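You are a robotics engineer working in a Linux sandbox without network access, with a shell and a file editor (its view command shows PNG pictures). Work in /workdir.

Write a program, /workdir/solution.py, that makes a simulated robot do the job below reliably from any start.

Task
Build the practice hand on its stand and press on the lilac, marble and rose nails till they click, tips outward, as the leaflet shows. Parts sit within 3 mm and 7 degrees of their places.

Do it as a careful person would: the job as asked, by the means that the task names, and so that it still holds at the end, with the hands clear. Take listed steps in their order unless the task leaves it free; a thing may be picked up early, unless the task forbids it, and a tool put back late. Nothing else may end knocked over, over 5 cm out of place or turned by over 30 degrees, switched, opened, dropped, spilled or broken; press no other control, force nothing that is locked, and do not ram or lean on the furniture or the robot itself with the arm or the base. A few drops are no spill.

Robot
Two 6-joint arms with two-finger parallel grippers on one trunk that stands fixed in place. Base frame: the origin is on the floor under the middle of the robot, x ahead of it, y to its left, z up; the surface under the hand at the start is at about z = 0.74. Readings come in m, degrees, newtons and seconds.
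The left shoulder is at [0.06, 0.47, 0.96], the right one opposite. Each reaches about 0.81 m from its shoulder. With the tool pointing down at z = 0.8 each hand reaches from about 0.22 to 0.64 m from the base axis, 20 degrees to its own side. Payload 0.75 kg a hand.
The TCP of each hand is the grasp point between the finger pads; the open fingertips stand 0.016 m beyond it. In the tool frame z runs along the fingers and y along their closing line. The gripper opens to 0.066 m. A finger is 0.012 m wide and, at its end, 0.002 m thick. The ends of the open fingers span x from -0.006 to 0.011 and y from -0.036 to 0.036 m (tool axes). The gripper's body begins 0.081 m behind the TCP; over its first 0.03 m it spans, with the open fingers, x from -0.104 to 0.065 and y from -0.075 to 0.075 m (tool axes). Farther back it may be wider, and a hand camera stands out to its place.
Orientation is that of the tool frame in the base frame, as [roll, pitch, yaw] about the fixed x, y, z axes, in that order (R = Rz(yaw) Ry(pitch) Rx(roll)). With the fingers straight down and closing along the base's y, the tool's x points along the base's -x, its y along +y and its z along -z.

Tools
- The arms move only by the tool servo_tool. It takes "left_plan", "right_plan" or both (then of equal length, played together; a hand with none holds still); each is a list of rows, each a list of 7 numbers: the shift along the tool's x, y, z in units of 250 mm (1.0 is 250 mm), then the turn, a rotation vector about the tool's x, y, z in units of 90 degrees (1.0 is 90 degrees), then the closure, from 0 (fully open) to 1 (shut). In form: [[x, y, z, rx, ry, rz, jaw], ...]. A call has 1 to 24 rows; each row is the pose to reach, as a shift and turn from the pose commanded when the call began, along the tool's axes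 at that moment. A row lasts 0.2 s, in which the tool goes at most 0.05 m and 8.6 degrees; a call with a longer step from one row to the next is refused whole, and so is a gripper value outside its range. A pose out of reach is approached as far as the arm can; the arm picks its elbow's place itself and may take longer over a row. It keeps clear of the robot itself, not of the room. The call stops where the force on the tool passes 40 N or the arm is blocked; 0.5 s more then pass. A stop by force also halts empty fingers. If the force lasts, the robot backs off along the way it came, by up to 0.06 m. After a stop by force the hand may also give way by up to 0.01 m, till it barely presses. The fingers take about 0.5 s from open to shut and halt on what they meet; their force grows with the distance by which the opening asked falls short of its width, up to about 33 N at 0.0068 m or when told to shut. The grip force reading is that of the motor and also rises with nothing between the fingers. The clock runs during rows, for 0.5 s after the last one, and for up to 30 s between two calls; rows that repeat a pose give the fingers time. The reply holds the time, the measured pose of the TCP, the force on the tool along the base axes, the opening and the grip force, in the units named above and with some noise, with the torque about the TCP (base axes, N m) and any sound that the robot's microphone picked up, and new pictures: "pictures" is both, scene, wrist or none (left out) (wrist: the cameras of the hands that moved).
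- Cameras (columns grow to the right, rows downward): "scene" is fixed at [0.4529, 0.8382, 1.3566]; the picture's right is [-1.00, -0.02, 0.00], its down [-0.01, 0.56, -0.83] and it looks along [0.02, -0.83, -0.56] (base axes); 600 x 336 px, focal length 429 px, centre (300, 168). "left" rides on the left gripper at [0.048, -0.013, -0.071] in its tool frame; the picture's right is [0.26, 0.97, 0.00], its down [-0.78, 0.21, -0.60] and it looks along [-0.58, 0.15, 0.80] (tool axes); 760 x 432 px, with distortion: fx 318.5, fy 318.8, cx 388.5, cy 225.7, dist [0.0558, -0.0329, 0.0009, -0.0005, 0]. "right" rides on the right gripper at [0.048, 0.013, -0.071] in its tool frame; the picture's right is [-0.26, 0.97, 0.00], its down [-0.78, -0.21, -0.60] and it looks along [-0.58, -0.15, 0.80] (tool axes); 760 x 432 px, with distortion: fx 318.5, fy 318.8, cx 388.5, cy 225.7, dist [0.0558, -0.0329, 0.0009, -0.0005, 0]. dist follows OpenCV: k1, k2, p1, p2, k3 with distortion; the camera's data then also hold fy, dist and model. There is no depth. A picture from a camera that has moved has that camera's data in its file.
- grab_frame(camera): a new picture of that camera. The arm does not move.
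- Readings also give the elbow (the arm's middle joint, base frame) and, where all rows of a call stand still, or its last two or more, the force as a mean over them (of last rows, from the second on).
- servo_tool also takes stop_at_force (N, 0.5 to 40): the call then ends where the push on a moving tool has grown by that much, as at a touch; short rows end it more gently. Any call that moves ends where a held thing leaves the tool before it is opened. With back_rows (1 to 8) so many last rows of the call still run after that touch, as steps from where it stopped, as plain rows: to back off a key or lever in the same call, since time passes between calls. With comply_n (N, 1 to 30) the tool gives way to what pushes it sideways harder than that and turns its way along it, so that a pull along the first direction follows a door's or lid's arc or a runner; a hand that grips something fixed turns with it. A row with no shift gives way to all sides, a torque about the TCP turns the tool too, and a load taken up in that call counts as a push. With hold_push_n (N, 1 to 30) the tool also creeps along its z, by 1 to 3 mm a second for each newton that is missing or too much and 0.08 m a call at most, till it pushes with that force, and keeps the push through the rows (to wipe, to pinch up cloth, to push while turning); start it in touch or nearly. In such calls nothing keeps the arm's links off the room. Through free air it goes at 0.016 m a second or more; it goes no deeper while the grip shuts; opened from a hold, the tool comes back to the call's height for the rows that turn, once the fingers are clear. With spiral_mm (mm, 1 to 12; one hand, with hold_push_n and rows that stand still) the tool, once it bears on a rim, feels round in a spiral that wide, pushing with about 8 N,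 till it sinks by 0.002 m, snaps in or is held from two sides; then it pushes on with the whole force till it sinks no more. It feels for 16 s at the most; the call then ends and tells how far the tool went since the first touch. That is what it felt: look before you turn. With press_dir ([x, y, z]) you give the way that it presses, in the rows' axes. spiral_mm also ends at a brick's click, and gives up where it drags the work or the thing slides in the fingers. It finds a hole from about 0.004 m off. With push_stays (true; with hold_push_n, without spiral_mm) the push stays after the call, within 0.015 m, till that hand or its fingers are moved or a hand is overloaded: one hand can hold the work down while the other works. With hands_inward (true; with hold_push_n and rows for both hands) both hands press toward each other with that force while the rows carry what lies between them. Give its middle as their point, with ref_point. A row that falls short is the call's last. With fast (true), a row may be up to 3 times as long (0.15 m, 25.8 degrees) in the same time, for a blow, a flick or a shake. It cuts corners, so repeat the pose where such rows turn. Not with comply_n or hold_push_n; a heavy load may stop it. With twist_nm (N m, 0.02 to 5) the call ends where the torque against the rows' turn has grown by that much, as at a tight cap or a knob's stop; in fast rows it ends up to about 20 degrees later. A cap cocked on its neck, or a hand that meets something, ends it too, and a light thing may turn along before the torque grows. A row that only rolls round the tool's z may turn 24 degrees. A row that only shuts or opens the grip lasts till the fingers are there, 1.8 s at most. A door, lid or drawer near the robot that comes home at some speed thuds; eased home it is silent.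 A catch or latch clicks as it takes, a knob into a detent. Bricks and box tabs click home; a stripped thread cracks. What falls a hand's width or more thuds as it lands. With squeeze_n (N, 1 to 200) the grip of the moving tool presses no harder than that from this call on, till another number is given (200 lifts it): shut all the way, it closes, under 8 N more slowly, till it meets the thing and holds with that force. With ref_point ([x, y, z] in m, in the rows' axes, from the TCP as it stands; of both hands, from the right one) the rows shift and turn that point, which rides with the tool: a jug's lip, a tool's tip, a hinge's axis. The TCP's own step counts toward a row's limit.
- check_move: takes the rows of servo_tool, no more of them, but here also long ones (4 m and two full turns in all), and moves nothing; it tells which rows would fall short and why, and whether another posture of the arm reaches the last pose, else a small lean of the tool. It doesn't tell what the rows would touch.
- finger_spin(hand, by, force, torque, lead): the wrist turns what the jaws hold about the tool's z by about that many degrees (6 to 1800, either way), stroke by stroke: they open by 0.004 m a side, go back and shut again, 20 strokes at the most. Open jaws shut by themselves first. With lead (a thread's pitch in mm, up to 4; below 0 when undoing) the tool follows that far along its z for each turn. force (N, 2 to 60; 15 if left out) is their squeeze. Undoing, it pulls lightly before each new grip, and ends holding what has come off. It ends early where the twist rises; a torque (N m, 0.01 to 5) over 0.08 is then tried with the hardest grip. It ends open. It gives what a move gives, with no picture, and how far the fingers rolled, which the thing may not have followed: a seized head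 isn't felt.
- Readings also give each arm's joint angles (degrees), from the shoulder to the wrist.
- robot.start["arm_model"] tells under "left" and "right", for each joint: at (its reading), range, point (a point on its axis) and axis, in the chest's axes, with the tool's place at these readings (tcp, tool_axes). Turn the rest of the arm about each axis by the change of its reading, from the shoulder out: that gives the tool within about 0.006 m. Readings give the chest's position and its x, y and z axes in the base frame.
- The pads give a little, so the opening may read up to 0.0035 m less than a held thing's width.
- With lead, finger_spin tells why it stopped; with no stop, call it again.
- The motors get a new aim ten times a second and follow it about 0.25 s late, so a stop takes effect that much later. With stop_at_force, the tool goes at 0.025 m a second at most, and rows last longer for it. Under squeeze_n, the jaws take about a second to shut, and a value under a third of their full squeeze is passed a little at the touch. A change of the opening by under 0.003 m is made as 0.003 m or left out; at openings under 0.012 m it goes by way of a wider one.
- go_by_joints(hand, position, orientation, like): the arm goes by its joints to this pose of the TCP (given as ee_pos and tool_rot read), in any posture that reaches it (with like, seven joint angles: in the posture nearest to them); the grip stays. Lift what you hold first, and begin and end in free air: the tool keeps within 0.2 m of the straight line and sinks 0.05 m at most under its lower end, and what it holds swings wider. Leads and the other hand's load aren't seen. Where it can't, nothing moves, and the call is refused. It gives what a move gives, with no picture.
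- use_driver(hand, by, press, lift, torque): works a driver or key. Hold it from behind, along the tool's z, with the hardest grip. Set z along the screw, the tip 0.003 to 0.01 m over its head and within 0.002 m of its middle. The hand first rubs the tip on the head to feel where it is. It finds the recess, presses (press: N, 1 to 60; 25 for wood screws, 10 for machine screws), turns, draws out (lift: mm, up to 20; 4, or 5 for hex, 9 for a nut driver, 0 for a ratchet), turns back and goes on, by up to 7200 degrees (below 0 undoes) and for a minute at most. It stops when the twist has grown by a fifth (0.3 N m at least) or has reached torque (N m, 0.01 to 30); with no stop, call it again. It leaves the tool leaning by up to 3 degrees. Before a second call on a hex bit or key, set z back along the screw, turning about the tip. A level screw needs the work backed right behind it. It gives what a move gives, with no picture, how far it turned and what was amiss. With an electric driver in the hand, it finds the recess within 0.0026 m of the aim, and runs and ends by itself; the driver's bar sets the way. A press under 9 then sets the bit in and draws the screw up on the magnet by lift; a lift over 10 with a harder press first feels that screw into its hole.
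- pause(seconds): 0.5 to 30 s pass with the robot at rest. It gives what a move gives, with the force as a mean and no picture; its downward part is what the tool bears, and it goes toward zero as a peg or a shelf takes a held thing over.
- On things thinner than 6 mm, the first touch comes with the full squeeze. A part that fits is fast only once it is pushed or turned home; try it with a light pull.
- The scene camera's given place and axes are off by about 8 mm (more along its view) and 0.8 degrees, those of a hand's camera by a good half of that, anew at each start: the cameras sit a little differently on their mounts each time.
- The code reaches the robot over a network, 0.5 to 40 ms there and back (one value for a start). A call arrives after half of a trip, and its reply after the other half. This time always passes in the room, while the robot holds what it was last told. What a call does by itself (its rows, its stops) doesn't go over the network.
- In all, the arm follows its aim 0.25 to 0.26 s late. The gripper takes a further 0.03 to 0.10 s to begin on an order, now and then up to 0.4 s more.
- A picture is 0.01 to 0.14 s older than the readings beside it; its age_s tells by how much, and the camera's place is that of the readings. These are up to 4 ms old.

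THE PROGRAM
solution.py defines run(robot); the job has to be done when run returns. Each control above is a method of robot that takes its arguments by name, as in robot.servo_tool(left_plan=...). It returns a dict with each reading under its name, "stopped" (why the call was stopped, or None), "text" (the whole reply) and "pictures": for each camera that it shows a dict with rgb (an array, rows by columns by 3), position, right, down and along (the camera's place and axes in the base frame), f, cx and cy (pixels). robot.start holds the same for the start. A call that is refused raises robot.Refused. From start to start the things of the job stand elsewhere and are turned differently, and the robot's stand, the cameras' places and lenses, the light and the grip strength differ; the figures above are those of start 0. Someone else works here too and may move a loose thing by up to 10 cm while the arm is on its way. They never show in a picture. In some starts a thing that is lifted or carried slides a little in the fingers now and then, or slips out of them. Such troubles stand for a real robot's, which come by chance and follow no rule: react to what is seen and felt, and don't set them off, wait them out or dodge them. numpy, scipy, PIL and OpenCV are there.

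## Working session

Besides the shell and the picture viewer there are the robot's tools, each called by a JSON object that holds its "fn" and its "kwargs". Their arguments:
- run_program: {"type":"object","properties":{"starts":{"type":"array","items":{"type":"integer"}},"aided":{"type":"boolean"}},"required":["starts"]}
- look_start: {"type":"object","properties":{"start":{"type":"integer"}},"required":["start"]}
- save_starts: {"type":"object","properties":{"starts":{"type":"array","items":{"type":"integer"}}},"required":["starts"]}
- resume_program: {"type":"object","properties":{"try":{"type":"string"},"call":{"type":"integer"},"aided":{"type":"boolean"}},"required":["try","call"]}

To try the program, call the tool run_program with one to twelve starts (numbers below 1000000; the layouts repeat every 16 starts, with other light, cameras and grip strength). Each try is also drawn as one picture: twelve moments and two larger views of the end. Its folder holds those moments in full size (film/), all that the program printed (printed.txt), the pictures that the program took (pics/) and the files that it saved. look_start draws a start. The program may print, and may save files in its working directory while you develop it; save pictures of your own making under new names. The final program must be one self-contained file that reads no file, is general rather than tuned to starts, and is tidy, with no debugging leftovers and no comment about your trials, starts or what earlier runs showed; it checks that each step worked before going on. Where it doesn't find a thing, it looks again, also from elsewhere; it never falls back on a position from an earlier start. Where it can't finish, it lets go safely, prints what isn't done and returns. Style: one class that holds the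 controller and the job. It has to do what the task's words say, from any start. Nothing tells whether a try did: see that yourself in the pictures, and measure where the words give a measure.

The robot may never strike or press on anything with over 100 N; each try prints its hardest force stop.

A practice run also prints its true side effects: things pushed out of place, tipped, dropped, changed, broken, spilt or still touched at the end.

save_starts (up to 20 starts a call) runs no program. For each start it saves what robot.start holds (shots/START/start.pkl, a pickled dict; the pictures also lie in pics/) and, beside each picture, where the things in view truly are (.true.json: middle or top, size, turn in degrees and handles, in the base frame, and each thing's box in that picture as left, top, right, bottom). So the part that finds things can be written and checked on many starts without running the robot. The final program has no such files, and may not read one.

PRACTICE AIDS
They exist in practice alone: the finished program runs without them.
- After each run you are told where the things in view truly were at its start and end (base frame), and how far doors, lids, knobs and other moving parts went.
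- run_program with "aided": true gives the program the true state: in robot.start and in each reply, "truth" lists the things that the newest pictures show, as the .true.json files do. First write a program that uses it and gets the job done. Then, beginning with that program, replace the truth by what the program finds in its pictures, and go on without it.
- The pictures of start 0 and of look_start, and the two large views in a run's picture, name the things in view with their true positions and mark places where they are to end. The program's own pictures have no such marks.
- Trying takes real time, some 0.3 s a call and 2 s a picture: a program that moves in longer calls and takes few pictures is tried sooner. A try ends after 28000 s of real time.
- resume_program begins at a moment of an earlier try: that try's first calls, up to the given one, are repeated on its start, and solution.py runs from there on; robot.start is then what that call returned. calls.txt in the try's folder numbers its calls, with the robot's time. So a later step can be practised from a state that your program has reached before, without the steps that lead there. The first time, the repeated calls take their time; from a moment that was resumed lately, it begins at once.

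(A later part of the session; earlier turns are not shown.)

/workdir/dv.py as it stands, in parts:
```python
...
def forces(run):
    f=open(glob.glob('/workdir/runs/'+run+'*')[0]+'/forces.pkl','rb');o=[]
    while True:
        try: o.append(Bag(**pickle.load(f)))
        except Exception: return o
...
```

```bash
cd /workdir && cat dv.py && cat lg.py && cat an71.py
```

```text
"""Dev helpers on top of job.py"""
import os;os.environ.setdefault('OPENBLAS_NUM_THREADS','1')
import sys,pickle,time,glob,json,re
sys.path.insert(0,'/workdir')
from job import *
import job
np.set_printoptions(precision=1,suppress=True,linewidth=170)
MD=np.array([1000]*3+[57.3]*3)
NAMES={'stand':'hand stand','cradle bar':'purple cradle bar','palm':'practice palm','long finger':'long practice finger','medium finger':'medium practice finger','short finger':'short practice finger','thumb':'practice thumb'}
def truth_of(s):
    T={}
    for f in glob.glob(f'/workdir/shots/{s%16}/pics/*.true.json'):
        for t in json.load(open(f))['things']: T[t['name']+str(t['centre'])]=t
    return list(T.values())
def compare(b,truth):
    o=[]
    for t in b.things:
        if t.T is None: o.append(t.kind.name+' LOST');continue
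        T=b.where(t);c=apply(T,t.kind.body.centre);c_=[x for x in truth if x['name']==NAMES.get(t.kind.name,t.kind.name)]
        if not c_: continue
        x=min(c_,key=lambda x:norm(c-x['centre']));d=(c-x['centre'])*1e3;per=180 if t.kind.group=='board' else 360
        o.append('%s %.0f,%.0f,%.0f|%.0f|t%.0f/%d'%(t.kind.name[:6],*d,(heading(T)-x['yaw']+per/2)%per-per/2,np.degrees(np.arccos(T[2,2])),x['tilt']))
    return '  '.join(o)
def overlay(b,view,sc=1,crop=None,gap=2.5,tag=''):
    cam=b.trace_camera(view.arm)[0];scene=b.scene(cam,b.known())
    im=np.clip(view.rgb,0,255).astype(np.uint8);x0,y0,x1,y1=crop or (0,0,760,432)
    im=cv2.warpAffine(im,np.array([[1/sc,0,x0+.5/sc-.5],[0,1/sc,y0+.5/sc-.5]]),(int((x1-x0)*sc),int((y1-y0)*sc)),flags=cv2.INTER_CUBIC|cv2.WARP_INVERSE_MAP)
    jaws=b.jaws_in(cam,JAWS,[view.arm])
    for k,(body,T) in enumerate(scene[4:]+jaws):
        n=len(scene)-4;r=outline(view,body,T,scene if k<n else jaws,gap/min(sc,1.5)*1.3)
        col=(0,255,255) if k>=n else (0,255,0) if getattr(b.known()[k],'seen',None) is not False else (255,0,0)
        for q in np.round((r.pixels-[x0,y0]+.5)*sc-.5).astype(int):
            if 0<=q[0]<im.shape[1] and 0<=q[1]<im.shape[0]: im[q[1]:q[1]+1+(sc>2),q[0]:q[0]+1+(sc>2)]=col
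    im=np.ascontiguousarray(im[::-1,::-1]);cv2.putText(im,tag,(3,12),0,.45,(255,255,0),1,cv2.LINE_AA);return im
def grid(ims,n,fn='/workdir/v/a.png'):
    ims=list(ims)
    while len(ims)%n: ims.append(np.zeros_like(ims[0]))
    cv2.imwrite(fn,np.vstack([np.hstack(ims[i:i+n]) for i in range(0,len(ims),n)])[...,::-1])
def hits(b): return ' '.join('%s:%.2f/%.1f'%(t.kind.name[:4],t.hit,t.shown) for t in b.known() if getattr(t,'seen',None) is not None)
class Tap:
    limit=1400
    """Counts calls, keeps pictures."""
    def __init__(s,robot,n=0): s.r=robot;s.start=robot.start;s.Refused=robot.Refused;s.n=n;s.say=print
    def __getattr__(s,name):
        f=getattr(s.r,name)
        def g(**k):
            s.n+=1
            if s.n>s.limit: raise SystemExit('call limit')
            r=f(**k);extra=[l for l in r['text'].split('\n') if not re.match(r'(t:|(left|right)_[a-z_ ]+:|(left|right) joints allow|chest|truth|picture|stops so far: \d+, the hardest at \d+ N$|taken)',l)]
            if extra: getattr(s,'say')('   >>',' | '.join(extra)[:200])
            return r
        return g
import io,traceback
SHARED=list({id(k):k for k in KINDS}.values())+list(FITS.values())
class Pk(pickle.Pickler):
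    def persistent_id(s,o): return next((i for i,k in enumerate(SHARED) if k is o),None) if isinstance(o,Bag) else None
class Un(pickle.Unpickler):
    def persistent_load(s,i): return SHARED[i] if i<len(SHARED) else None
def dump(b):
    f=io.BytesIO();Pk(f).dump({k:v for k,v in b.__dict__.items() if k not in('robot','reply') and not callable(v)});return f.getvalue()
def undump(s,robot=None):
    b=HandBuilder.__new__(HandBuilder);b.__dict__.update(Un(io.BytesIO(s)).load());b.robot=robot;b.__dict__.setdefault('shunned',Counter())
    for name,kind,on,seat in STEPS: b.steps[name].seat=seat
    return b
def save(b,name,quiet=False):
    pickle.dump((b.robot.n,dump(b)),open(name+'.ck','wb'))
    if not quiet: print('checkpoint',name,b.robot.n)
def load(robot,path):
    n,s=pickle.load(open(glob.glob('/workdir/runs/'+path.replace('/','*/')+'.ck')[0],'rb'));b=undump(s,Tap(robot,n));b.reply=robot.start;return watch(b)
def watch(b):
    """Saves the state before each picture, for replay, and logs the main moves."""
    snap=b.snap
    def snap2(arm):
        v=snap(arm);v.n=b.robot.n;p=dict(b.reply['pictures'][arm.name]);p['rgb']=cv2.imencode('.png',p['rgb'])[1];pickle.dump((dump(b),arm.name,p,b.reply.get('truth')),open('s%04d.pkl'%v.n,'wb'));return v
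    b.snap=snap2;log=open('log.txt','w');t0=time.time()
    def say(*a): print('%4d %4.0fs'%(b.robot.n,time.time()-t0),*a,file=log,flush=True)
    b.say=b.robot.say=say
    send=b.send;calls=open('forces.pkl','wb')
    def send2(arm,aims,**k):
        a0,q0=arm.aim,arm.q
        try: return send(arm,aims,**k)
        finally:
            r=b.reply;pickle.dump(dict(n=b.robot.n,arm=arm.name,a0=a0,q0=q0,aims=aims,q=arm.q,f=r[arm.name+'_ft_force'],t=r[arm.name+'_torque'],w=arm.width,tool=b.tool(arm),stopped=r['stopped'],who=[f.name for f in traceback.extract_stack() if f.filename.endswith('job.py')]),calls);calls.flush()
    b.send=send2
    def wrap(name,before=None,after=None):
        f=getattr(b,name)
        def g(*a,**k):
            if before: before(*a,**k)
            try: r=f(*a,**k)
            except Setback as e:
                if not hasattr(e,'told'): e.told=1;say('  !! in',name,e)
                raise
            if after: after(r,*a,**k)
            return r
        setattr(b,name,g)
    def mis():
        st=getattr(b,'now',None);t=st and next((a.load for a in b.arms if a.load),st.thing)
        return ' | off %s'%b.misfit(b.steps[st.name],t) if t and t.T is not None and b.stand.T is not None and st.on and t.kind is st.kind and norm(b.misfit(st,t)[:3])<60 else ''
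    def start(st):
        if not st.failures: save(b,st.name.replace(' ','_'),True)
        b.now=st;say('== '+st.name,'failures',st.failures)
    wrap('install',start,lambda r,st:say('== DONE',st.name,b.misfit(st,st.thing)))
    wrap('look',after=lambda r,arm:say('  look',arm.name[0],hits(b),mis()))
    wrap('grasp',lambda t,p:say('grasp',t.kind.name,p.arm.name,'cost %.0f'%getattr(p,'cost',0),'lean %.0f'%np.degrees(np.arccos(-(b.where(t)@p.hold)[2,2])),'at',b.where(t)[:3,3]*1e3,'relay' if getattr(p,'put',None) is not None else ''),lambda r,t,p:say('  width',p.arm.width,tw(p.hold@t.T)))
    wrap('put_down',lambda a,T:say('put_down',(T@TIP)[:3,3]*1e3))
    wrap('align',after=lambda r,*a:say('  aligned',mis()))
    wrap('press',after=lambda r,arm,g,p,f:say('  press',arm.name[0],(apply(b.tool(arm),p)-apply(g,p))*1e3,np.array(b.reply[arm.name+'_ft_force'])))
    for n in('recover','review','hold_palm','let_go','set_aside','present','press_on','pass_over'): wrap(n,lambda *a,n=n,**k:say(n))
    wrap('slide_in',lambda st,a:st.failures or save(b,st.name.replace(' ','_')+'_held',True));wrap('lay_on',lambda st,a:st.failures or save(b,st.name.replace(' ','_')+'_held',True))
    wrap('identify',lambda t:say('identify',t.kind.name),lambda r,t:say('  is',t.kind.name,t.T is not None));wrap('check',lambda *a:say('== check'),lambda r,*a:[say('   ',st.name,st.done and b.misfit(st,st.thing)) for st in b.work()]);wrap('fetch');wrap('best_stand_shift',after=lambda r:say('shift',r*1e3))
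    wrap('survey',after=lambda r:(save(b,'survey',True),say('edge %.3f'%b.table_edge,compare(b,truth_of(int(os.getcwd().split('start')[1]))))))
    return b
import os
def replay(path):
    s,h,p,tr=pickle.load(open(path,'rb'));b=undump(s);arm=getattr(b,h)
    if p['rgb'].ndim<3: p['rgb']=cv2.imdecode(p['rgb'],1)
    v=develop(p,arm.tint);v.arm=arm;v.truth=tr;return b,v
def tw(T): return to_twist(T)*MD
def sd(b,A): return np.sqrt(np.diag(A@b.doubt@A.T))*MD
def get(b,kind,k=0): return [t for t in b.things if t.kind is kind][k]
def forces(run):
    f=open(glob.glob('/workdir/runs/'+run+'*')[0]+'/forces.pkl','rb');o=[]
    while True:
        try: o.append(Bag(**pickle.load(f)))
        except Exception: return o
def from_picture(robot,run,n):
    """State at a picture of an earlier run."""
    s,h,p,tr=pickle.load(open(glob.glob('/workdir/runs/%s*'%run)[0]+'/s%04d.pkl'%n,'rb'));b=undump(s,Tap(robot,n));b.reply=robot.start;return watch(b)
def told(b,*names):
    tr=b.reply.get('truth') or []
    return ' '.join('%s %s y%.0f t%.0f;'%(t['name'][:6],np.array(t['centre'])*1e3,t['yaw'],t['tilt']) for t in tr if any(n in t['name'] for n in names))
_undump=undump
def undump(s,robot=None):
    b=_undump(s,robot)
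    if 'fixtures' not in b.__dict__: b.fixtures=[(x,np.eye(4)) for x in b.boards]
    return b

_undump2=undump
def undump(s,robot=None):
    b=_undump2(s,robot)
    for t in b.things:
        if not hasattr(t,'trust'): t.trust=t.best_hit
    return b
import sys,glob,re
# lg.py RUN [start] [from] [to] : brief log;  'all' shows looks in full
a=[x for x in sys.argv[1:] if x not in('all','mid')];full='all' in sys.argv;mid='mid' in sys.argv
for d in sorted(glob.glob('/workdir/runs/%s*'%a[0])):
    print('#####',d.split('/')[-1]);lo,hi=(int(a[1]),int(a[2])) if len(a)>2 else (0,99999)
    last=None
    for l in open(d+'/log.txt'):
        l=l.rstrip()
        try: n=int(l[:4])
        except: continue
        if not lo<=n<=hi: continue
        if 'out of reach, appr' in l:
            if last is not None and n-last<45: last=n;continue
            last=n;l=l[:11]+'>> '+l.split('>>')[1].split()[0]+' '+l.split('(row')[1][:80]
        if full: print(l[:260])
        elif mid:
            if '  press ' not in l: print(re.sub(r'look (.) .*?( \| off|$)',r'look \1\2',l)[:150])
        elif re.search(r'!!|>>|shift|set_aside|SLIDE|NUDGE|pass_over',l) and 'heard: snap' not in l: print(l[:130])
    if len(a)<3:
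        L=open(d+'/log.txt').read().splitlines();print(L[-1][:60]);print(open(d+'/printed.txt').read().splitlines()[-1][:150])
from dv import *
# every release of a nail: truth just before, truth after
def rel(tr,b,st,nail):
    F=b.where(st.on.thing);fc=apply(F,st.on.kind.body.centre)
    f=min([t for t in tr if 'finger' in t['name'] and 'board' not in t['name'] or 'thumb' in t['name']],key=lambda t:norm(fc-t['centre']))
    c=[t for t in tr if t['name']==nail.kind.name]
    if not c: return None
    n=min(c,key=lambda t:norm(b.seat_of(st)[:3,3]-t['centre']))
    R=spin('z',f['yaw'])[:3,:3];d=R.T@(np.array(n['centre'])-f['centre'])+st.on.kind.body.centre-nail.kind.body.centre-st.seat[:3,3]
    return np.r_[d*1e3,(n['yaw']-f['yaw']+180)%360-180,n['tilt']]
f=lambda a:' '.join('%4.1f'%x for x in a[:3])+' %3.0f %2.0f'%tuple(a[3:5]) if a is not None else '-'
for d in sorted(glob.glob('runs/'+sys.argv[1]+'*')):
    L=open(d+'/log.txt').read().splitlines();step=None
    for i,l in enumerate(L):
        m=re.search(r'== (\w+ \w+) failures',l)
        if m: step=m.group(1)
        if l.endswith('let_go') and step and 'nail' in step:
            prev=next(x for x in L[i::-1] if ' look ' in x);nxt=next((x for x in L[i:] if ' look ' in x),None)
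            b,v=replay(d+'/s%04d.pkl'%int(prev[:4]));st=b.steps[step];nail=v.arm.load
            if nail is None or 'off [' not in prev: continue
            t0=rel(v.truth,b,st,nail);G=inv(b.where(nail))@b.tool(v.arm)@TIP
            b2,v2=replay(d+'/s%04d.pkl'%int(nxt[:4]));t1=rel(v2.truth,b2,b2.steps[step],nail)
            e0=np.array(prev.split('off [')[1][:-1].split(),float)
            e1=np.array(nxt.split('off [')[1][:-1].split(),float) if 'off [' in nxt else np.zeros(6)
            print(d[-2:],l[:4],step[:6].ljust(6),v.arm.name[0],'tip %4.1f %4.1f'%tuple(G[1:3,3]*1e3),'w%.1f'%v.arm.width,'|est',f(e0[[0,1,2,5,3]]),'|true',f(t0),'|after',f(t1),'|est',f(e1[[0,1,2,5,3]]))
```

```bash
cd /workdir && for s in 84 86 88 95 105 106 107 109 110; do echo "## $s"; grep -n -E "^[a-z ]+: " runs/067_start$s/printed.txt | cut -c1-150 | head -12; done
```

```text
## 84
1:cradle bar: the stand is not where it was
2:cradle bar: the stand is not where it was
3:cradle bar: the stand is not where it was
## 86
1:cradle bar: the stand is not where it was
2:little nail: the jaws did not close on the lilac nail as they should
## 88
1:ring nail: the right hand does not get to its place
2:little nail: the lilac nail slipped out
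3:little nail: the lilac nail is not where it was
4:little nail: the little nail did not click
5:thumb nail: the thumb nail does not sit in its place
## 95
## 105
1:index nail: the index nail does not sit in its place
2:index nail: the index nail does not sit in its place
3:index nail: a move was refused: row 3 steps farther than a row can; nothing moved
4:index finger: the index finger does not sit in its place
## 106
1:middle nail: the middle nail does not sit in its place
2:index nail: the index nail did not click
## 107
## 109
1:little finger: the short finger is not where it was
2:thumb nail: the thumb nail does not sit in its place
## 110
1:middle finger: the long finger is not where it was
2:index finger: the index finger does not sit in its place
```

```bash
cd /workdir && python3 lg.py 067_start84 0 110 mid | cut -c1-150 | tail -70
```

```text
##### 067_start84
  29  164s edge 0.332 stand 11,-12,-0|-0|t0/0  cradle 12,-7,-6|-0|t7/5  palm 13,-9,-6|-0|t0/0  long f 9,-11,0|-1|t0/0  medium 9,-14,2|-1|t1/2  medium 
  29  164s == cradle bar failures 0
  29  167s shift [-30.  10.   0.]
  29  168s grasp stand left cost 6 lean 40 at [543.7  40.  739.6]
  33  179s   look l
  35  184s   look l
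  45  194s   width 13.7 [ 0.2 -0.6 -0.3  1.5  0.1  0. ]
  46  198s let_go
  50  203s review
  53  210s   look l
  53  215s grasp cradle bar left cost 1 lean 6 at [395.4 261.4 737.9]
  55  220s   look l
  57  225s   look l
  64  232s   width 23.7 [-0.3  0.   0.5 -0.   0.3  0. ]
  64  232s present
  66  236s   look l
  69  247s   look l | off [ 0.4 -3.3 29.3 -0.9 -0.2 -0.5]
  69  247s   !! in present the stand is not where it was
  69  247s recover
  70  250s review
  73  259s   look l
  73  259s == cradle bar failures 1
  73  259s present
  75  264s   look l
  78  280s   look l | off [ 0.4 -1.3 29.1 -0.1  0.  -0.3]
  78  280s   !! in present the stand is not where it was
  78  280s recover
  79  284s review
  82  294s   look l
  82  294s == cradle bar failures 2
  82  294s present
  84  299s   look l
  87  313s   look l | off [-0.6 -1.7 27.2 -0.3  0.2 -0.2]
  87  313s   !! in present the stand is not where it was
  87  313s recover
  88  317s set_aside
  88  319s put_down [381.7 244.8 744.8]
  94  337s let_go
 101  350s   look l
 101  350s review
 103  354s   look l
 103  354s == cradle bar failures 3
 103  356s shift [0. 0. 0.]
 103  363s grasp cradle bar left cost 0 lean 11 at [376.5 227.6 737. ]
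 106  372s   look l
 108  376s   look l
```

```bash
cd /workdir && cat show.py && python3 lg.py 067_start84 66 69 all | cut -c1-200 && python3 lg.py 067_start86 0 200 all | grep -B2 -A1 '!!' | cut -c1-220 | head; python3 show.py 067_start84 0.8 2 - 69 73 78 87
```

```text
from dv import *
# show.py run scale cols crop|- n...   overlays after observing
run=glob.glob('/workdir/runs/'+sys.argv[1]+'*')[0];sc=float(sys.argv[2]);crop=None if sys.argv[4]=='-' else tuple(map(int,sys.argv[4].split(',')));ims=[]
F=sorted(glob.glob(run+'/s*.pkl'));num=lambda f:int(f[-8:-4]);raw='raw' in sys.argv;sel=[]
for a in sys.argv[5:]:
    if a=='raw': continue
    x,_,y=a.partition('-');sel+=[f for f in F if int(x)<=num(f)<=int(y or x)]
for f in sel:
    b,v=replay(f)
    if raw:
        for t in b.things: t.T=None
    else: v.arm.load and b.follow_load(v);b.observe(v);print(num(f),hits(b))
    ims.append(overlay(b,v,sc,crop,tag=str(num(f))))
grid(ims,int(sys.argv[3]))
##### 067_start84
  66  236s   look l crad:0.81/0.5
  69  247s   look l stan:0.33/0.1 crad:0.79/0.5  | off [ 0.4 -3.3 29.3 -0.9 -0.2 -0.5]
  69  247s   !! in present the stand is not where it was
  69  247s recover
  32  139s   look l stan:0.77/0.9 palm:0.81/0.3
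  34  144s   look l stan:0.01/0.6
  34  144s   !! in grasp the stand is not where it was
  34  144s recover
69 stan:0.33/0.1 crad:0.79/0.5
73 stan:0.80/0.5 palm:0.87/0.4 crad:0.85/0.5
78 stan:0.39/0.1 crad:0.78/0.5
87 stan:0.37/0.1 crad:0.78/0.5
```

View /workdir/v/a.png

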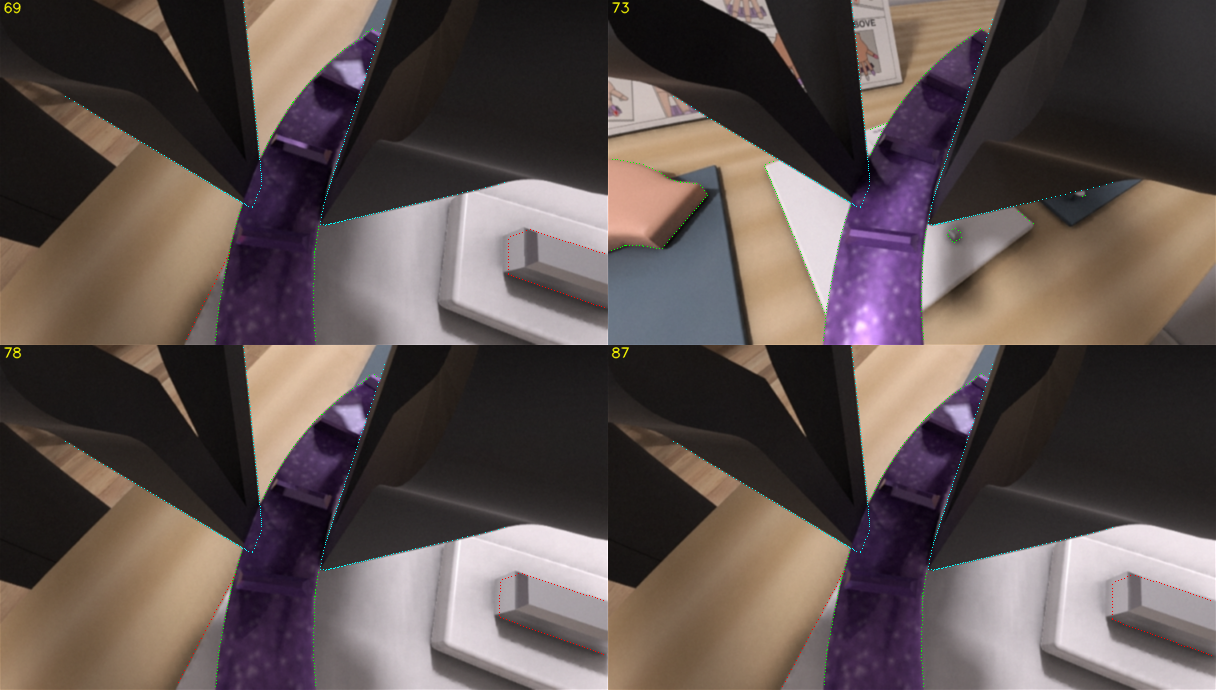

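```bash
cd /workdir && python3 lg.py 067_start105 0 9999 mid | grep -n -B14 -A6 'refused' | cut -c1-140; python3 - <<'P'
from dv import *
F=forces('067_start105')
for i,f in enumerate(F):
    if i and f.n==F[i-1].n or (i and f.n-F[i-1].n>1): print('gap',f.n)
L=[l for l in open('/workdir/runs/067_start105/log.txt') if 'refused' in l];n=int(L[0][:4])
for f in F:
    if n-3<=f.n<=n: print(f.n,f.arm,f.who[-4:],len(f.aims),np.degrees(f.a0),np.degrees(f.aims[0]),np.degrees(f.aims[-1]))
P
```

```text
257- 601 1591s let_go
258- 607 1601s   look r | off [-0.1 -1.6  1.5 -0.   0.   0.5]
259- 607 1601s review
260- 609 1605s   look r | off [ 1.5  0.4  1.3  2.3  1.4 51.8]
261- 609 1605s   !! in install the index nail does not sit in its place
262- 609 1605s recover
263- 609 1605s review
264- 612 1615s   look l | off [ 1.5  0.5  1.3  2.3  1.4 51.8]
265- 612 1615s == index nail failures 2
266- 612 1618s grasp lilac nail right cost 10 lean 34 at [383.  -42.6 778.3]
267- 615 1626s   look r
268- 617 1630s   look r
269- 624 1639s   width 13.1 [ 0.  -0.1 -0.4  0.6  0.1  0.1]
270- 626 1643s   look r | off [-0.2  1.6 10.1  1.1  0.1 46.7]
271: 628 1646s   !! in align a move was refused: row 3 steps farther than a row can; nothing moved
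272- 628 1646s recover
273- 628 1646s set_aside
274- 628 1648s put_down [350.6 -36.2 742.9]
275- 633 1660s let_go
276- 641 1671s   look r | off [-24.1 -36.3 -30.7  -3.6   1.4 -29.9]
277- 641 1671s review
625 right ['lay_on', 'rise', 'move', 'drive'] 5 [ 47.3  33.6  97.6  45.9  22.  -66.5] [ 47.3  32.7  97.3  45.8  22.2 -66.3] [ 47.3  32.7  97.6  44.5  22.7 -64.9]
626 right ['lay_on', 'watch', 'look', 'snap'] 1 [ 47.3  32.8  97.1  44.8  22.7 -65.2] [ 47.3  32.8  97.1  44.8  22.7 -65.2] [ 47.3  32.8  97.1  44.8  22.7 -65.2]
627 right ['lay_on', 'align', 'settle', 'drive'] 10 [ 47.3  32.8  97.1  44.8  22.7 -65.2] [ 47.4  32.   97.4  44.6  22.5 -65.1] [ 57.7  27.3 109.5  22.  -11.7   0.9]
628 right ['lay_on', 'align', 'settle', 'drive'] 6 [ 57.6  27.3 109.8  22.  -11.7   0.8] [ 57.7  28.2 109.5  22.2 -11.5   0.7] [  58.7   29.4  101.5  126.5    8.5 -101.7]
```

```bash
cd /workdir && python3 an71.py 067 2>&1 | cut -c1-190
```

```text
05  435 middle r tip  8.2 -0.1 w13.1 |est  0.0 -1.0  3.7  -0 -2 |true  0.1 -1.1  2.9   0  0 |after  0.1 -1.1  1.9  -1  0 |est  0.1  0.2  1.6  -1  0
05  497 ring n r tip  8.6  1.1 w12.9 |est -0.1 -0.5  3.9  -0  1 |true  0.5 -1.3  3.9   0  2 |after  0.5 -2.3  1.9   0  0 |est  0.0 -0.2  1.6  -1  0
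05  567 index  r tip  9.1  1.2 w12.9 |est  0.4 -0.3  3.8   1  2 |true  0.8  1.8  3.9   0  4 |after  0.3  0.9  1.9   0  7 |est  0.7  1.0  1.7   0  1
05  601 index  r tip  8.8  2.9 w12.2 |est -0.1 -1.6  4.7   0 -2 |true -2.2 -0.4  3.9   0  2 |after  2.1 -0.0  1.9  49  0 |est -0.1 -1.6  1.5   0 -0
05  633 index  r tip  8.5  3.3 w13.1 |est -0.2  1.6 10.1  47  1 |true  0.3  0.9  9.9  43  2 |after -23.3 -33.0 -38.1 -31  0 |est -24.1 -36.3 -30.7 -30 -4
05  694 index  r tip  8.7  1.7 w12.9 |est  0.7 -0.6  3.6   1 -0 |true  0.4 -1.8  2.9   1  1 |after  0.4 -1.8  1.9   1  0 |est  0.8 -0.6  1.5   2 -0
05  768 little l tip  7.1  1.7 w12.6 |est -0.4 -0.8  5.3  -0 -0 |true -0.0 -1.8  4.9  -1  2 |after -0.0 -1.8  1.9  -1  0 |est -0.2 -0.0  1.6  -3  0
05  832 thumb  r tip  7.4  0.8 w12.9 |est  0.4 -1.3  5.2  -0  0 |true -0.8 -1.9  4.9   0  1 |after -0.4 -0.5  1.9   0  0 |est  0.4 -0.4  1.6   0  0
06  398 middle r tip 12.4 -0.5 w13.1 |est -0.2 -1.5  5.6  -1 -1 |true -0.5  0.5  2.9  -2  4 |after 21.3 -46.3 -38.1  80  0 |est -0.2 -1.5  1.5  -1 -0
06  446 middle r tip  8.8  1.0 w12.8 |est -0.0 -1.4  4.9  -1 -0 |true -0.1 -0.9  4.9   0  1 |after -0.1 -0.9  1.9   0  0 |est  0.0 -1.0  1.6   1  0
06  506 ring n l tip  7.3  1.3 w12.8 |est  0.1 -1.1  4.2   1 -0 |true -0.5 -2.6  3.9   0  2 |after -0.6 -1.6  1.9   1  0 |est -0.1 -0.1  1.6   1  0
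06  587 index  r tip  8.8  1.1 w12.8 |est  0.1 -1.3  5.3   0  0 |true -0.3 -2.0  5.9   0  3 |after  0.0 -1.1  1.9   0  0 |est -0.3 -0.7  1.6   0 -0
06  739 little l tip  5.1  1.1 w12.8 |est -0.2 -0.1  5.0   0  0 |true  0.6 -1.1  4.9   0  4 |after -0.7 -0.5  1.9   0  0 |est -0.8  0.2  1.5   3  0
06  803 thumb  r tip  8.5  0.9 w13.1 |est -0.2 -0.2  5.6   0 -0 |true -0.4 -0.3  5.9   0  2 |after  0.2 -0.3  1.9   0  0 |est  0.1  0.0  1.6   1 -0
07  363 middle r tip  7.6  0.9 w12.9 |est -0.0 -0.7  4.5  -1 -0 |true -0.6 -0.2  3.9  -1  1 |after  0.2 -2.2  1.9   0  0 |est -0.1 -0.8  1.5  -1 -0
07  468 ring n l tip  5.3  1.1 w12.6 |est  0.4 -0.3  3.0   0 -0 |true  0.7 -1.0  2.9   1  0 |after  0.5 -0.1  1.9   1  0 |est -0.1  0.2  1.5  -1 -0
07  537 index  r tip  7.9  1.3 w12.9 |est  0.4 -0.5  4.4  -0 -0 |true  0.3  0.5  3.9  -1  1 |after  0.0 -0.5  1.9   0  0 |est -0.1 -0.7  1.5   0  0
07  644 little l tip  4.4  3.0 w12.6 |est -0.0 -0.0  3.5  -1  0 |true  0.8 -2.2  5.9   2  1 |after -0.2 -1.3  1.9   0  0 |est  0.1 -0.0  1.5   2  0
07  702 thumb  r tip  7.7  0.6 w12.9 |est  0.2 -0.7  4.3  -1  0 |true  0.5 -0.1  3.9  -1  2 |after  0.4 -1.5  1.9  -1  0 |est  0.1 -0.7  1.5  -0  0
09  435 middle r tip  7.7  1.1 w12.8 |est  0.2 -0.6  3.0   1  0 |true  0.2 -1.2  2.9   0  2 |after  1.0 -1.2  1.9   2  0 |est  0.2 -0.2  1.6   1  0
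09  541 ring n l tip  7.5  0.8 w12.8 |est -0.4 -0.4  3.6  -1 -2 |true  0.5 -1.2  2.9   0  3 |after -0.1 -2.2  1.9   0  0 |est -0.2 -0.3  1.5  -1 -0
09  604 index  r tip  7.6  1.3 w13.1 |est -0.6 -0.7  5.2   0  1 |true -1.4 -0.5  5.9  -1  3 |after -0.5 -0.8  1.9  -1  0 |est -0.5 -0.6  1.5  -1  0
09  703 little l tip  5.5  0.5 w12.8 |est -0.6 -0.7  3.3  -1  1 |true -0.6 -0.4  2.9   0  5 |after -0.6 -0.4  1.9  -1  0 |est -0.4 -0.3  1.5   2  0
09  763 thumb  r tip  9.0  0.8 w13.1 |est  0.1 -0.3  4.5   0  1 |true  0.3 -0.8  3.9   0  2 |after -1.0  2.1  1.9   0 10 |est -0.4  1.1  1.6   1  0
09  801 thumb  r tip  8.0  2.3 w12.8 |est -0.3  0.1  3.7   1  0 |true  0.3  0.6  2.9   1  3 |after  0.3 -0.8  1.9   0  0 |est -0.1 -0.4  1.5   1  0
10  415 middle r tip  8.5  0.3 w12.9 |est -0.2 -0.7  3.8  -1  1 |true -0.1 -0.8  3.9  -1  2 |after -0.3 -1.8  1.9  -1  0 |est -0.2 -0.3  1.5  -1 -0
10  477 ring n r tip  8.7  1.2 w12.9 |est  0.2 -0.8  3.9   2 -0 |true -0.4 -0.3  2.9   1  1 |after  0.3 -1.3  1.9   2  0 |est  0.2 -0.2  1.6   1  0
10  538 index  r tip  8.3  0.9 w12.9 |est  0.6 -0.0  4.6  -0  0 |true  0.0 -0.5  4.9   0  1 |after -0.4 -1.3  1.9   0  0 |est  0.3 -0.3  1.5   0  0
10  655 little l tip  7.2  0.4 w12.9 |est -0.6 -1.3  4.8  -0 -1 |true -0.4 -2.0  4.9  -1  6 |after -0.4 -2.0  1.9  -1  0 |est -0.4 -0.7  1.5  -1  0
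10  716 thumb  r tip  8.1  0.8 w12.9 |est  0.5 -0.1  3.8  -1  0 |true  0.1 -1.4  3.9  -1  2 |after  0.1 -1.4  1.9   0  0 |est  0.3 -0.1  1.5   0  0
84  469 middle r tip  7.9  1.4 w12.9 |est  0.1 -0.9  3.5  -1 -0 |true  0.9 -1.1  2.9   0  2 |after  0.9 -1.1  1.9   0  0 |est  0.2 -0.7  1.6  -0 -0
84  568 ring n l tip  4.5  1.1 w12.6 |est  0.2  0.2  3.9   0 -0 |true  1.1 -0.3  2.9   1  1 |after  1.1 -0.3  1.9   1  0 |est  0.2  0.4  1.5   1 -0
84  630 index  r tip  8.5  0.5 w12.9 |est  0.2 -0.8  4.1   0  0 |true  0.1 -0.9  3.9  -1  3 |after  0.1 -0.9  1.9   0  0 |est  0.0 -0.4  1.5   1 -0
84  736 little l tip  5.9  1.2 w12.6 |est -0.6 -0.5  2.8  -0  1 |true -0.5 -1.8  2.9  -1  3 |after -0.5 -1.8  1.9  -1  0 |est -0.7 -0.4  1.5   1  0
84  808 thumb  r tip  8.9  1.9 w12.9 |est -0.4 -0.5  4.9  -0 -1 |true  0.2 -0.7  4.9   0  1 |after  0.2 -0.7  1.9   0  0 |est -0.2 -1.0  1.5   1 -0
86  350 middle r tip  8.6  0.8 w13.0 |est -0.2 -0.7  4.9  -0  0 |true -0.5 -0.6  3.9   0  3 |after -0.6 -1.6  1.9   0  0 |est  0.4 -0.6  1.5  -0  0
86  407 ring n r tip  8.8  1.4 w12.9 |est  0.3 -0.7  5.3  -0 -1 |true  0.3 -0.5  4.9   0  1 |after -0.6 -1.6  1.9  -1  0 |est  0.1 -0.7  1.5  -1  0
86  467 index  r tip  7.9  1.0 w12.9 |est  0.1 -0.3  3.4  -0 -1 |true  0.5  0.0  2.9   1  2 |after  0.1 -0.9  1.9   0  0 |est -0.2 -0.2  1.5  -0 -0
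86  612 little l tip  7.2  4.2 w11.9 |est -0.2 -0.5  4.9   0  0 |true -0.6 -1.1  4.9   0  1 |after -0.3 -2.1  1.9   0  0 |est -0.2 -0.3  1.5   0 -0
86  676 thumb  r tip  7.5  0.8 w12.9 |est  0.1 -0.5  5.1  -0  0 |true  0.5 -1.3  4.9   0  1 |after  0.5 -1.3  1.9   1  0 |est  0.3 -0.2  1.5   2  0
88  460 middle r tip  7.9  1.0 w12.8 |est  0.5 -1.5  4.4  -0 -0 |true  0.2 -1.3  3.9   0  1 |after  0.2 -1.3  1.9   0  0 |est  0.2 -1.0  1.6   1 -0
88  550 ring n r tip  9.0  1.1 w13.0 |est  0.1 -0.4  3.8   0  1 |true  0.2 -1.3  3.9   1  1 |after  0.2 -1.3  1.9   1  0 |est -0.1 -0.7  1.5   0  0
88  618 index  r tip  8.6  0.1 w13.0 |est -0.3 -0.6  3.8  -1 -0 |true -0.7 -0.9  2.9   0  3 |after  0.1 -0.9  1.9   2  0 |est -0.2 -0.7  1.5   1  0
88  785 little l tip  6.9  1.0 w12.8 |est -0.1 -0.6  3.3   1  2 |true  0.1 -1.8  3.9   0 10 |after  0.1 -1.8  1.9  -1  0 |est -0.4 -0.6  1.5   0  0
88  894 thumb  r tip  8.4  0.9 w13.0 |est -0.3 -0.2  3.1  -0  2 |true -0.2  1.1  2.9   1  4 |after  1.2  1.0  1.9   2  8 |est  1.1  0.7  1.7   1  2
88  929 thumb  r tip  7.5  4.1 w12.1 |est -0.0 -0.0  4.7   0 -2 |true -0.1  0.3  3.9  -1  1 |after  0.2 -1.1  1.9   0  0 |est  0.2 -0.0  1.5   2 -0
95  453 middle r tip  8.3  2.2 w12.8 |est -0.1 -0.4  2.6  -0  1 |true  0.8 -0.4  1.9   0  2 |after -0.3 -1.3  1.9   0  0 |est  0.3 -0.7  1.5  -0  0
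95  560 ring n l tip  6.7  2.0 w12.0 |est -0.2 -0.5  4.5   0 -1 |true -1.2 -0.3  2.9   0  3 |after -0.1 -2.2  1.9   2  0 |est -0.2 -0.3  1.5   0 -0
95  624 index  r tip  8.3  1.4 w12.8 |est -0.2 -0.8  3.8   0 -1 |true  0.1 -0.1  3.9   0  1 |after  0.1 -0.1  1.9   0  0 |est -0.2 -0.3  1.6   1  0
95  734 little l tip  3.9  2.5 w12.6 |est  0.4 -0.1  4.6   1  2 |true  0.1 -1.7  5.9   2  1 |after -0.2 -1.3  1.9   0  0 |est  0.3 -0.6  1.5   3  0
95  793 thumb  r tip  7.5  0.8 w12.8 |est  0.2 -0.1  2.7   0  1 |true  0.5 -0.1  2.9   0  2 |after -0.9 -0.8  1.9  -2  0 |est  0.2 -0.1  1.5  -0 -0
```

```bash
cd /workdir && ls runs | cut -c1-3 | uniq -c | awk '$1>3{printf "%s(%s) ",$2,$1}'; echo; for r in 066 05; do python3 an71.py $r 2>/dev/null; done > /tmp/rel66.txt; python3 an71.py 067 > /tmp/rel67.txt; python3 - <<'P'
import numpy as np,re
R=[]
for f in('/tmp/rel66.txt','/tmp/rel67.txt'):
  for l in open(f):
    p=l.split('|')
    try: e,t,a,e2=[np.array(x.split()[1:],float) for x in p[1:5]]
    except Exception: continue
    if len(t)<5 or len(a)<5: continue
    bad=a[4]>3 or abs(a[3])>6 or abs(a[2]-1.9)>1.5
    R.append((e[1],t[1],t[0],t[2],bad,l[:16],a))
print(len(R))
for lo,hi in((-9,-2.4),(-2.4,-1.7),(-1.7,-1),(-1,-.3),(-.3,.4),(.4,9)):
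    s=[r for r in R if lo<r[1]<=hi];print('true y',lo,hi,len(s),sum(r[4] for r in s))
for lo,hi in((-9,-1.3),(-1.3,-.9),(-.9,-.5),(-.5,-.1),(-.1,9)):
    s=[r for r in R if lo<r[0]<=hi];print('est y',lo,hi,len(s),sum(r[4] for r in s))
for r in R:
    if r[4]: print(r)
P
```

```text
039(4) 041(12) 049(6) 053(12) 066(12) 067(12) 
166
true y -9 -2.4 6 1
true y -2.4 -1.7 15 0
true y -1.7 -1 39 2
true y -1 -0.3 68 7
true y -0.3 0.4 19 0
true y 0.4 9 19 10
est y -9 -1.3 12 3
est y -1.3 -0.9 19 1
est y -0.9 -0.5 60 2
est y -0.5 -0.1 47 7
est y -0.1 9 28 7
(np.float64(-0.2), np.float64(-0.7), np.float64(0.2), np.float64(3.9), np.True_, '80  698 thumb  r', array([-0.1, -1.3,  1.9, -7. ,  0. ]))
(np.float64(-1.1), np.float64(1.4), np.float64(-0.9), np.float64(3.9), np.True_, '82  525 ring n l', array([-0.8,  0.4,  1.9, -1. ,  7. ]))
(np.float64(-1.5), np.float64(-2.7), np.float64(0.4), np.float64(3.9), np.True_, '83  624 little l', array([ 0.4, -1.3,  1.9, 17. ,  0. ]))
(np.float64(-0.1), np.float64(1.6), np.float64(-0.3), np.float64(3.9), np.True_, '85  461 ring n r', array([-1.3,  1.5,  1.9,  0. ,  7. ]))
(np.float64(-0.7), np.float64(-1.0), np.float64(-1.5), np.float64(2.9), np.True_, '86  641 thumb  r', array([ -41. ,   24.6,  -28.1, -101. ,    0. ]))
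(np.float64(-0.0), np.float64(-1.0), np.float64(1.0), np.float64(3.9), np.True_, '64  625 thumb  r', array([-0.4, -1.5,  1.9, -8. ,  0. ]))
(np.float64(0.2), np.float64(-0.9), np.float64(-1.0), np.float64(3.9), np.True_, '65  632 little l', array([ -1.5,  -0.8,   1.9, -17. ,   0. ]))
(np.float64(0.6), np.float64(0.8), np.float64(1.0), np.float64(3.9), np.True_, '66  628 little l', array([-0.5,  0.4,  1.9, -3. ,  7. ]))
(np.float64(-0.1), np.float64(-0.4), np.float64(0.6), np.float64(4.9), np.True_, '67  450 ring n l', array([45.2, -5.5, -0.1, 17. ,  0. ]))
(np.float64(0.1), np.float64(0.9), np.float64(0.2), np.float64(3.9), np.True_, '68  558 index  r', array([-0.3,  2.2,  1.9, -1. ,  7. ]))
(np.float64(0.2), np.float64(-0.5), np.float64(-0.4), np.float64(3.9), np.True_, '69  599 little l', array([ 0.9, -0. ,  1.9, 52. ,  0. ]))
(np.float64(-0.7), np.float64(-0.6), np.float64(-0.7), np.float64(3.9), np.True_, '74  420 ring n l', array([ -0.7,  -0.6,   1.9, -11. ,   0. ]))
(np.float64(0.3), np.float64(1.9), np.float64(-0.6), np.float64(2.9), np.True_, '74  469 ring n l', array([-0.6,  1.9,  1.9,  1. ,  7. ]))
(np.float64(-0.1), np.float64(2.1), np.float64(0.5), np.float64(2.9), np.True_, '74  666 little l', array([0.5, 2.1, 1.9, 0. , 7. ]))
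(np.float64(-0.3), np.float64(1.8), np.float64(0.8), np.float64(3.9), np.True_, '05  567 index  r', array([0.3, 0.9, 1.9, 0. , 7. ]))
(np.float64(-1.6), np.float64(-0.4), np.float64(-2.2), np.float64(3.9), np.True_, '05  601 index  r', array([ 2.1, -0. ,  1.9, 49. ,  0. ]))
(np.float64(1.6), np.float64(0.9), np.float64(0.3), np.float64(9.9), np.True_, '05  633 index  r', array([-23.3, -33. , -38.1, -31. ,   0. ]))
(np.float64(-1.5), np.float64(0.5), np.float64(-0.5), np.float64(2.9), np.True_, '06  398 middle r', array([ 21.3, -46.3, -38.1,  80. ,   0. ]))
(np.float64(-0.3), np.float64(-0.8), np.float64(0.3), np.float64(3.9), np.True_, '09  763 thumb  r', array([-1. ,  2.1,  1.9,  0. , 10. ]))
(np.float64(-0.2), np.float64(1.1), np.float64(-0.2), np.float64(2.9), np.True_, '88  894 thumb  r', array([1.2, 1. , 1.9, 2. , 8. ]))
```

```bash
cd /workdir && python3 lg.py 067_start106 587 700 all | grep -v '>> ' | sed -E 's/look (.) .*(lila:[0-9.\/]+).*\| off/look \1 \2 off/' | cut -c1-130 | head -75
```

```text
##### 067_start106
 587 1665s   look r lila:0.61/0.5 off [ 0.1 -1.3  5.3  0.4  1.7  0.1]
 587 1665s let_go
 593 1673s   look r lila:0.75/0.7 off [-0.3 -0.7  1.6 -0.1 -0.1  0.3]
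 593 1673s press_on
 593 1677s hold_palm
 595 1685s   look l stan:0.80/0.3 crad:0.38/0.3 palm:0.81/0.6 long:0.84/0.7 marb:0.76/0.7 medi:0.87/0.4 medi:0.82/0.7 marb:0.79/0.
 600 1692s   press l [ 0.5 -0.2  0.8] [-2.1  0.2  0.6]
 601 1694s   press l [0.4 0.  0.7] [-6.7  3.5  3.5]
 602 1697s   press l [0.4 0.1 0.6] [-2.3 -0.8  6.7]
 603 1700s   press l [0.4 0.1 0.4] [ 0.1 -2.5 13.9]
 604 1703s   press l [0.6 0.1 0.2] [ 0.1 -3.4 21.8]
 605 1706s   press l [0.6 0.1 0.1] [-1.3 -3.5 24.7]
 609 1715s   look r lila:0.69/0.5 off [-0.4 -0.7  1.6 -0.1 -0.1  0.5]
 615 1731s   press r [-1.5 -1.3 -1.7] [-3.  -7.5  1.3]
 616 1735s   press r [-1.4  0.7 -2.1] [-0.1 -2.5  3.1]
 617 1737s   press r [-1.1  0.5 -2.7] [-0.5  0.1  8.4]
 618 1740s   press r [-1.3  0.1 -3. ] [ 0.3  1.6 15.1]
 619 1743s   press r [-1.5 -0.3 -3.3] [ 0.   1.5 20.7]
 620 1746s   press r [-1.4 -0.9 -3.9] [-0.8 -5.  22.7]
 621 1749s   press r [-1.5 -1.3 -4.3] [ 0.7 -1.5 32.6]
 622 1752s   press r [-1.7 -1.4 -4.5] [-1.5 -7.8 34.9]
 629 1767s   !! in press_on the index nail did not click
 629 1767s recover
 630 1768s review
 634 1776s   look l lila:0.80/0.7 off [-0.1 -0.7  1.6  0.4  0.2 -0.5]
 634 1776s == index nail failures 1
 634 1776s press_on
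 638 1791s   look r lila:0.67/0.7 off [-0.2 -0.5  1.6 -0.1  0.2  0.2]
 638 1791s hold_palm
 640 1796s   look l stan:0.87/0.3 crad:0.47/0.2 palm:0.71/0.6 long:0.79/0.7 marb:0.78/0.7 medi:0.77/0.3 medi:0.75/0.7 marb:0.74/0.
 644 1800s   press l [-0.9  0.5  2.5] [-1.   1.4  0.2]
 645 1802s   press l [-0.7  2.   0.4] [-1.3  1.5  0.7]
 646 1804s   press l [-0.   1.3  0.3] [-1.   0.4  5.4]
 647 1807s   press l [0.2 1.2 0.1] [ 3.9 -2.2 16. ]
 648 1810s   press l [0.1 1.3 0. ] [-8.1  4.4 18.5]
 649 1813s   press l [ 0.4  1.1 -0.2] [ 3.2 -3.3 30.5]
 653 1822s   look r lila:0.65/0.5 off [-0.3 -0.5  1.5 -0.5  0.2  0.2]
 657 1833s   press r [-0.1 -1.  -0. ] [-0.4 -3.9  0.7]
 658 1836s   press r [-1.5 -0.3 -1.3] [1.6 2.3 2.1]
 659 1839s   press r [-1.5 -0.  -1.7] [0.8 3.3 6.8]
 660 1841s   press r [-1.6 -0.7 -2.6] [-1.  -1.2 15.7]
 661 1844s   press r [-1.9 -0.6 -2.9] [-0.4 -0.2 20.3]
 662 1847s   press r [-2.  -0.7 -3.7] [ 1.7  0.  25.2]
 663 1850s   press r [-1.9 -0.7 -4.2] [ 0.9 -2.5 33.3]
 664 1853s   press r [-2.3 -0.7 -4.8] [ 0.2 -1.6 34.3]
 671 1867s == DONE index nail [-0.2 -0.4 -0.  -0.4  0.1  0.2]
 671 1867s == little nail failures 0
 671 1869s grasp lilac nail right cost 16 lean 0 at [ 320.6 -248.8  758.1] relay
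 673 1873s   look r lila:0.86/1.0 rose:0.66/0.6
 675 1876s   look r lila:0.83/1.0 rose:0.82/0.8
 682 1882s   width 13.1 [ 0.1 -0.8  0.6 -0.4 -0.  -0. ]
 682 1882s put_down [297.  -41.2 738.3]
 688 1893s   press r [-1.1 -2.1  2.8] [-2.5 -5.1  0.4]
 689 1895s   press r [-1.2 -2.1  2.7] [-4.6 -9.6  2.4]
 690 1897s   press r [-1.1 -2.   2.7] [-4.5 -7.5 11.6]
 690 1897s let_go
 698 1911s   look r stan:0.76/0.3 crad:0.58/0.4 palm:0.36/0.4 long:0.59/0.6 marb:0.83/0.8 medi:0.31/0.5 lila:0.63/0.8 medi:0.70/0.
 700 1915s   look r crad:0.57/0.1 palm:0.60/0.1 medi:0.61/0.3 lila:0.80/0.4 thum:0.57/0.6 lila:0.76/1.0
```

```bash
cd /workdir && python3 lg.py 067_start88 785 850 all | grep -v '>> ' | sed -E 's/look (.) .*(lila:[0-9.\/]+).*\| off/look \1 \2 off/' | cut -c1-130 | head -50;  python3 lg.py 067_start88 470 560 mid | grep -B8 -A4 '!!' | cut -c1-130
```

```text
##### 067_start88
 785 2106s   look l lila:0.70/0.5 off [-0.1 -0.6  3.3  1.9 -0.   1. ]
 785 2106s let_go
 791 2115s   look l lila:0.71/0.7 off [-0.4 -0.6  1.5  0.2 -0.   0.5]
 791 2115s press_on
 793 2122s   look l lila:0.55/0.6 off [-0.4 -0.5  1.6  0.6 -0.1 -0.1]
 793 2122s hold_palm
 796 2128s   look r lila:0.77/0.9 off [-0.3 -0.7  1.7  0.8 -0.2  0.1]
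 800 2132s   press r [-1.2 -2.9  0.9] [-8.2 -7.4  0.6]
 801 2134s   press r [-0.1 -1.6  0.4] [-3.4 -2.6  5.6]
 802 2137s   press r [-0.  -1.5  0.2] [ 0. -1. 15.]
 803 2141s   press r [ 0.3 -2.5  0.1] [-1.9 -2.4 21.5]
 804 2145s   press r [ 0.3 -2.5  0.1] [-1.3 -2.3 23.8]
 805 2148s   press r [ 0.2 -1.6  0. ] [-1.2 -1.6 27.6]
 809 2160s   look l lila:0.44/0.4 off [-0.3 -0.6  1.7  0.9 -0.2 -0. ]
 815 2179s   press l [-0.7  1.3 -2.3] [-1.1  4.5  3. ]
 816 2183s   press l [-0.6  0.4 -2.4] [0.9 1.  6.2]
 817 2186s   press l [-0.7  0.7 -3.2] [ 1.3 -0.1 13.1]
 818 2188s   press l [-0.8  0.6 -3.7] [-2.5  2.9 17.3]
 819 2191s   press l [-1.3  0.7 -4. ] [-0.5  0.2 22.6]
 820 2194s   press l [-1.1  1.  -4.9] [ 2.4 -2.3 28.6]
 821 2197s   press l [-1.3  1.  -5.3] [ 2.8 -1.  34.8]
 829 2215s   !! in press_on the little nail did not click
 829 2215s recover
 830 2216s review
 832 2220s   look l lila:0.77/0.7 off [-0.  -0.9  1.5  0.9 -0.2 -0.2]
 832 2220s == little nail failures 3
 832 2220s press_on
 834 2228s   look l lila:0.56/0.4 off [ 0.  -0.9  1.4  0.8 -0.1 -0.7]
 834 2228s hold_palm
 837 2235s   look r lila:0.73/1.0 off [-0.  -1.   1.8  0.9  0.1 -0.8]
 843 2241s   press r [-0.4 -1.7  0.3] [-8.3 -9.7  1.5]
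 844 2244s   press r [-0.7 -1.4 -0.2] [-3.7 -5.5  5.4]
 845 2247s   press r [-0.6 -1.5 -0.4] [-1.8 -1.1 10.5]
 846 2250s   press r [-0.6 -1.4 -0.4] [-3.2 -4.3 21.5]
 847 2253s   press r [-0.4 -1.3 -0.5] [ 2.5  1.8 23.9]
 848 2256s   press r [-0.5 -1.2 -0.6] [-7.8 -8.9 26.5]
 482 1466s   look r | off [-0.  -1.3  1.7  0.2  0.   0.2]
 490 1492s    >> heard: snap
 497 1506s == DONE middle nail [-0.  -1.2  0.1  0.2  0.   0.1]
 497 1506s == ring nail failures 0
 497 1507s grasp marble nail right cost 10 lean 40 at [ 319.8 -206.8  758. ]
 498 1510s >> right  15: the arm would meet the robot's body; short by 0.018 m and 1.0 degrees)
 499 1511s   look r
 501 1514s   look r
 514 1521s   !! in grasp the right hand does not get to its place
 514 1521s recover
 515 1522s review
 518 1529s   look l
 518 1529s == ring nail failures 1
```

```bash
cd /workdir && python3 lg.py 067_start110 0 9999 mid | grep -B12 -A22 'index finger does not' | cut -c1-130; python3 lg.py 067_start105 0 9999 mid | grep -B10 -A22 'index finger does not' | cut -c1-130
```

```text
 792 2074s == index finger failures 0
 792 2077s grasp medium finger right cost 1 lean 16 at [439.4   2.1 774.6]
 794 2082s   look r
 796 2085s   look r
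 807 2095s   width 15.5 [ 0.1 -0.3 -1.5  0.4 -0.1 -0. ]
 809 2101s   look r | off [ 0.3 -1.4 -0.6 -2.4  0.2 -0.2]
 811 2108s   look r | off [ 0.4 -1.5 -2.2 -2.4  0.2 -0.3]
 813 2115s   look r | off [ 0.4 -1.5 -2.  -2.2 -0.1 -0.3]
 813 2115s let_go
 819 2126s   look r | off [ 0.4 -1.7 -2.4 -3.   0.4 -0.7]
 819 2126s review
 821 2129s   look r | off [ 0.2 -1.5 -2.2 -2.7  0.3 -0.4]
 821 2129s   !! in install the index finger does not sit in its place
 821 2129s recover
 821 2129s review
 825 2136s   look l | off [ 0.3 -1.5 -1.5 -1.7  0.1 -0.8]
 825 2136s == index finger failures 1
 825 2136s == DONE index finger [-0.2 -1.1 -0.2 -0.1  0.1 -0.1]
 825 2136s == check
 825 2136s review
 827 2140s   look l | off [-0.3 -1.4 -0.2  0.   0.2  0. ]
 827 2140s review
 831 2148s   look r | off [-0.2 -1.3 -0.3  0.   0.2 -0.2]
 831 2148s     cradle bar [-0.2  0.3 -0.2  0.3 -0.1  0.2]
 831 2148s     palm [-0.2  0.5  0.1  0.6 -0.3  0.1]
 831 2148s     middle finger [-0.1 -1.2 -0.2 -0.2  0.3 -1.8]
 831 2148s     index finger [-0.2 -1.3 -0.3  0.   0.2 -0.2]
 831 2148s     ring finger [-0.1 -1.3 -0.4 -0.6  0.3 -1.8]
 831 2148s     little finger [ 0.  -2.4 -0.4 -1.2 -0.5  1.5]
 831 2148s     thumb False
 831 2148s     middle nail [-0.1 -0.4  1.2  0.1 -0.8 -0.8]
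 831 2148s     ring nail [-0.1 -0.2  0.6 -0.1 -0.3  0.1]
 831 2148s     index nail [-0.2  0.1  0.5  0.6  1.8 -1.2]
 831 2148s     little nail [-0.5 -0.4  0.8  0.5 -0.   1.9]
 831 2148s     thumb nail [-1.3 -1.8  1.9  0.3  2.4  1.6]
 878 2228s == index finger failures 0
 878 2231s grasp medium finger right cost 1 lean 8 at [443.  -10.  774.5]
 880 2235s   look r
 882 2238s   look r
 887 2244s   width 14.8 [-0.   0.3 -0.6  0.3  0.   0. ]
 889 2252s   look r | off [ 0.8 -0.7 -3.7 -3.9  0.1 -0.9]
 889 2252s let_go
 895 2262s   look r | off [ 0.2 -0.6 -3.5 -4.1  0.1 -0.8]
 895 2262s review
 897 2266s   look r | off [-0.1 -0.3 -3.5 -3.8  0.2 -0.4]
 897 2266s   !! in install the index finger does not sit in its place
 897 2266s recover
 897 2266s review
 900 2273s   look l | off [ 0.3 -0.1 -2.  -2.  -0.2 -0.9]
 900 2273s == index finger failures 1
 900 2273s == DONE index finger [-0.3  0.1 -0.3 -0.2 -0.1  0. ]
 900 2273s == ring finger failures 0
 900 2278s grasp medium finger left cost 0 lean 8 at [437.1  35.7 774.6]
 902 2283s   look l
 904 2286s   look l
 912 2296s   width 15.5 [ 0.1 -0.1  0.1  0.  -0.   0. ]
 914 2301s   look l | off [ 0.6 -1.1  0.1 -0.4 -0.1  0.2]
 916 2308s   look l | off [ 0.7 -1.1 -0.1 -0.5 -0.2  0.2]
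 918 2315s   look l | off [ 0.7 -1.1 -0.  -0.4  0.3  0.1]
 918 2315s let_go
 924 2326s   look l | off [ 0.2 -1.4 -1.1 -2.1  0.4  0.1]
 924 2326s == DONE ring finger [ 0.2 -1.1  0.  -0.2  0.1 -0. ]
 924 2326s == check
 924 2326s review
 926 2329s   look l | off [ 0.1 -1.  -0.1 -0.   0.1 -0.4]
 926 2329s review
 930 2338s   look r | off [-0.  -0.9 -0.  -0.1 -0.5 -0.3]
 930 2338s     cradle bar [ 0.3 -0.3 -0.1 -0.  -0.7 -0.6]
```

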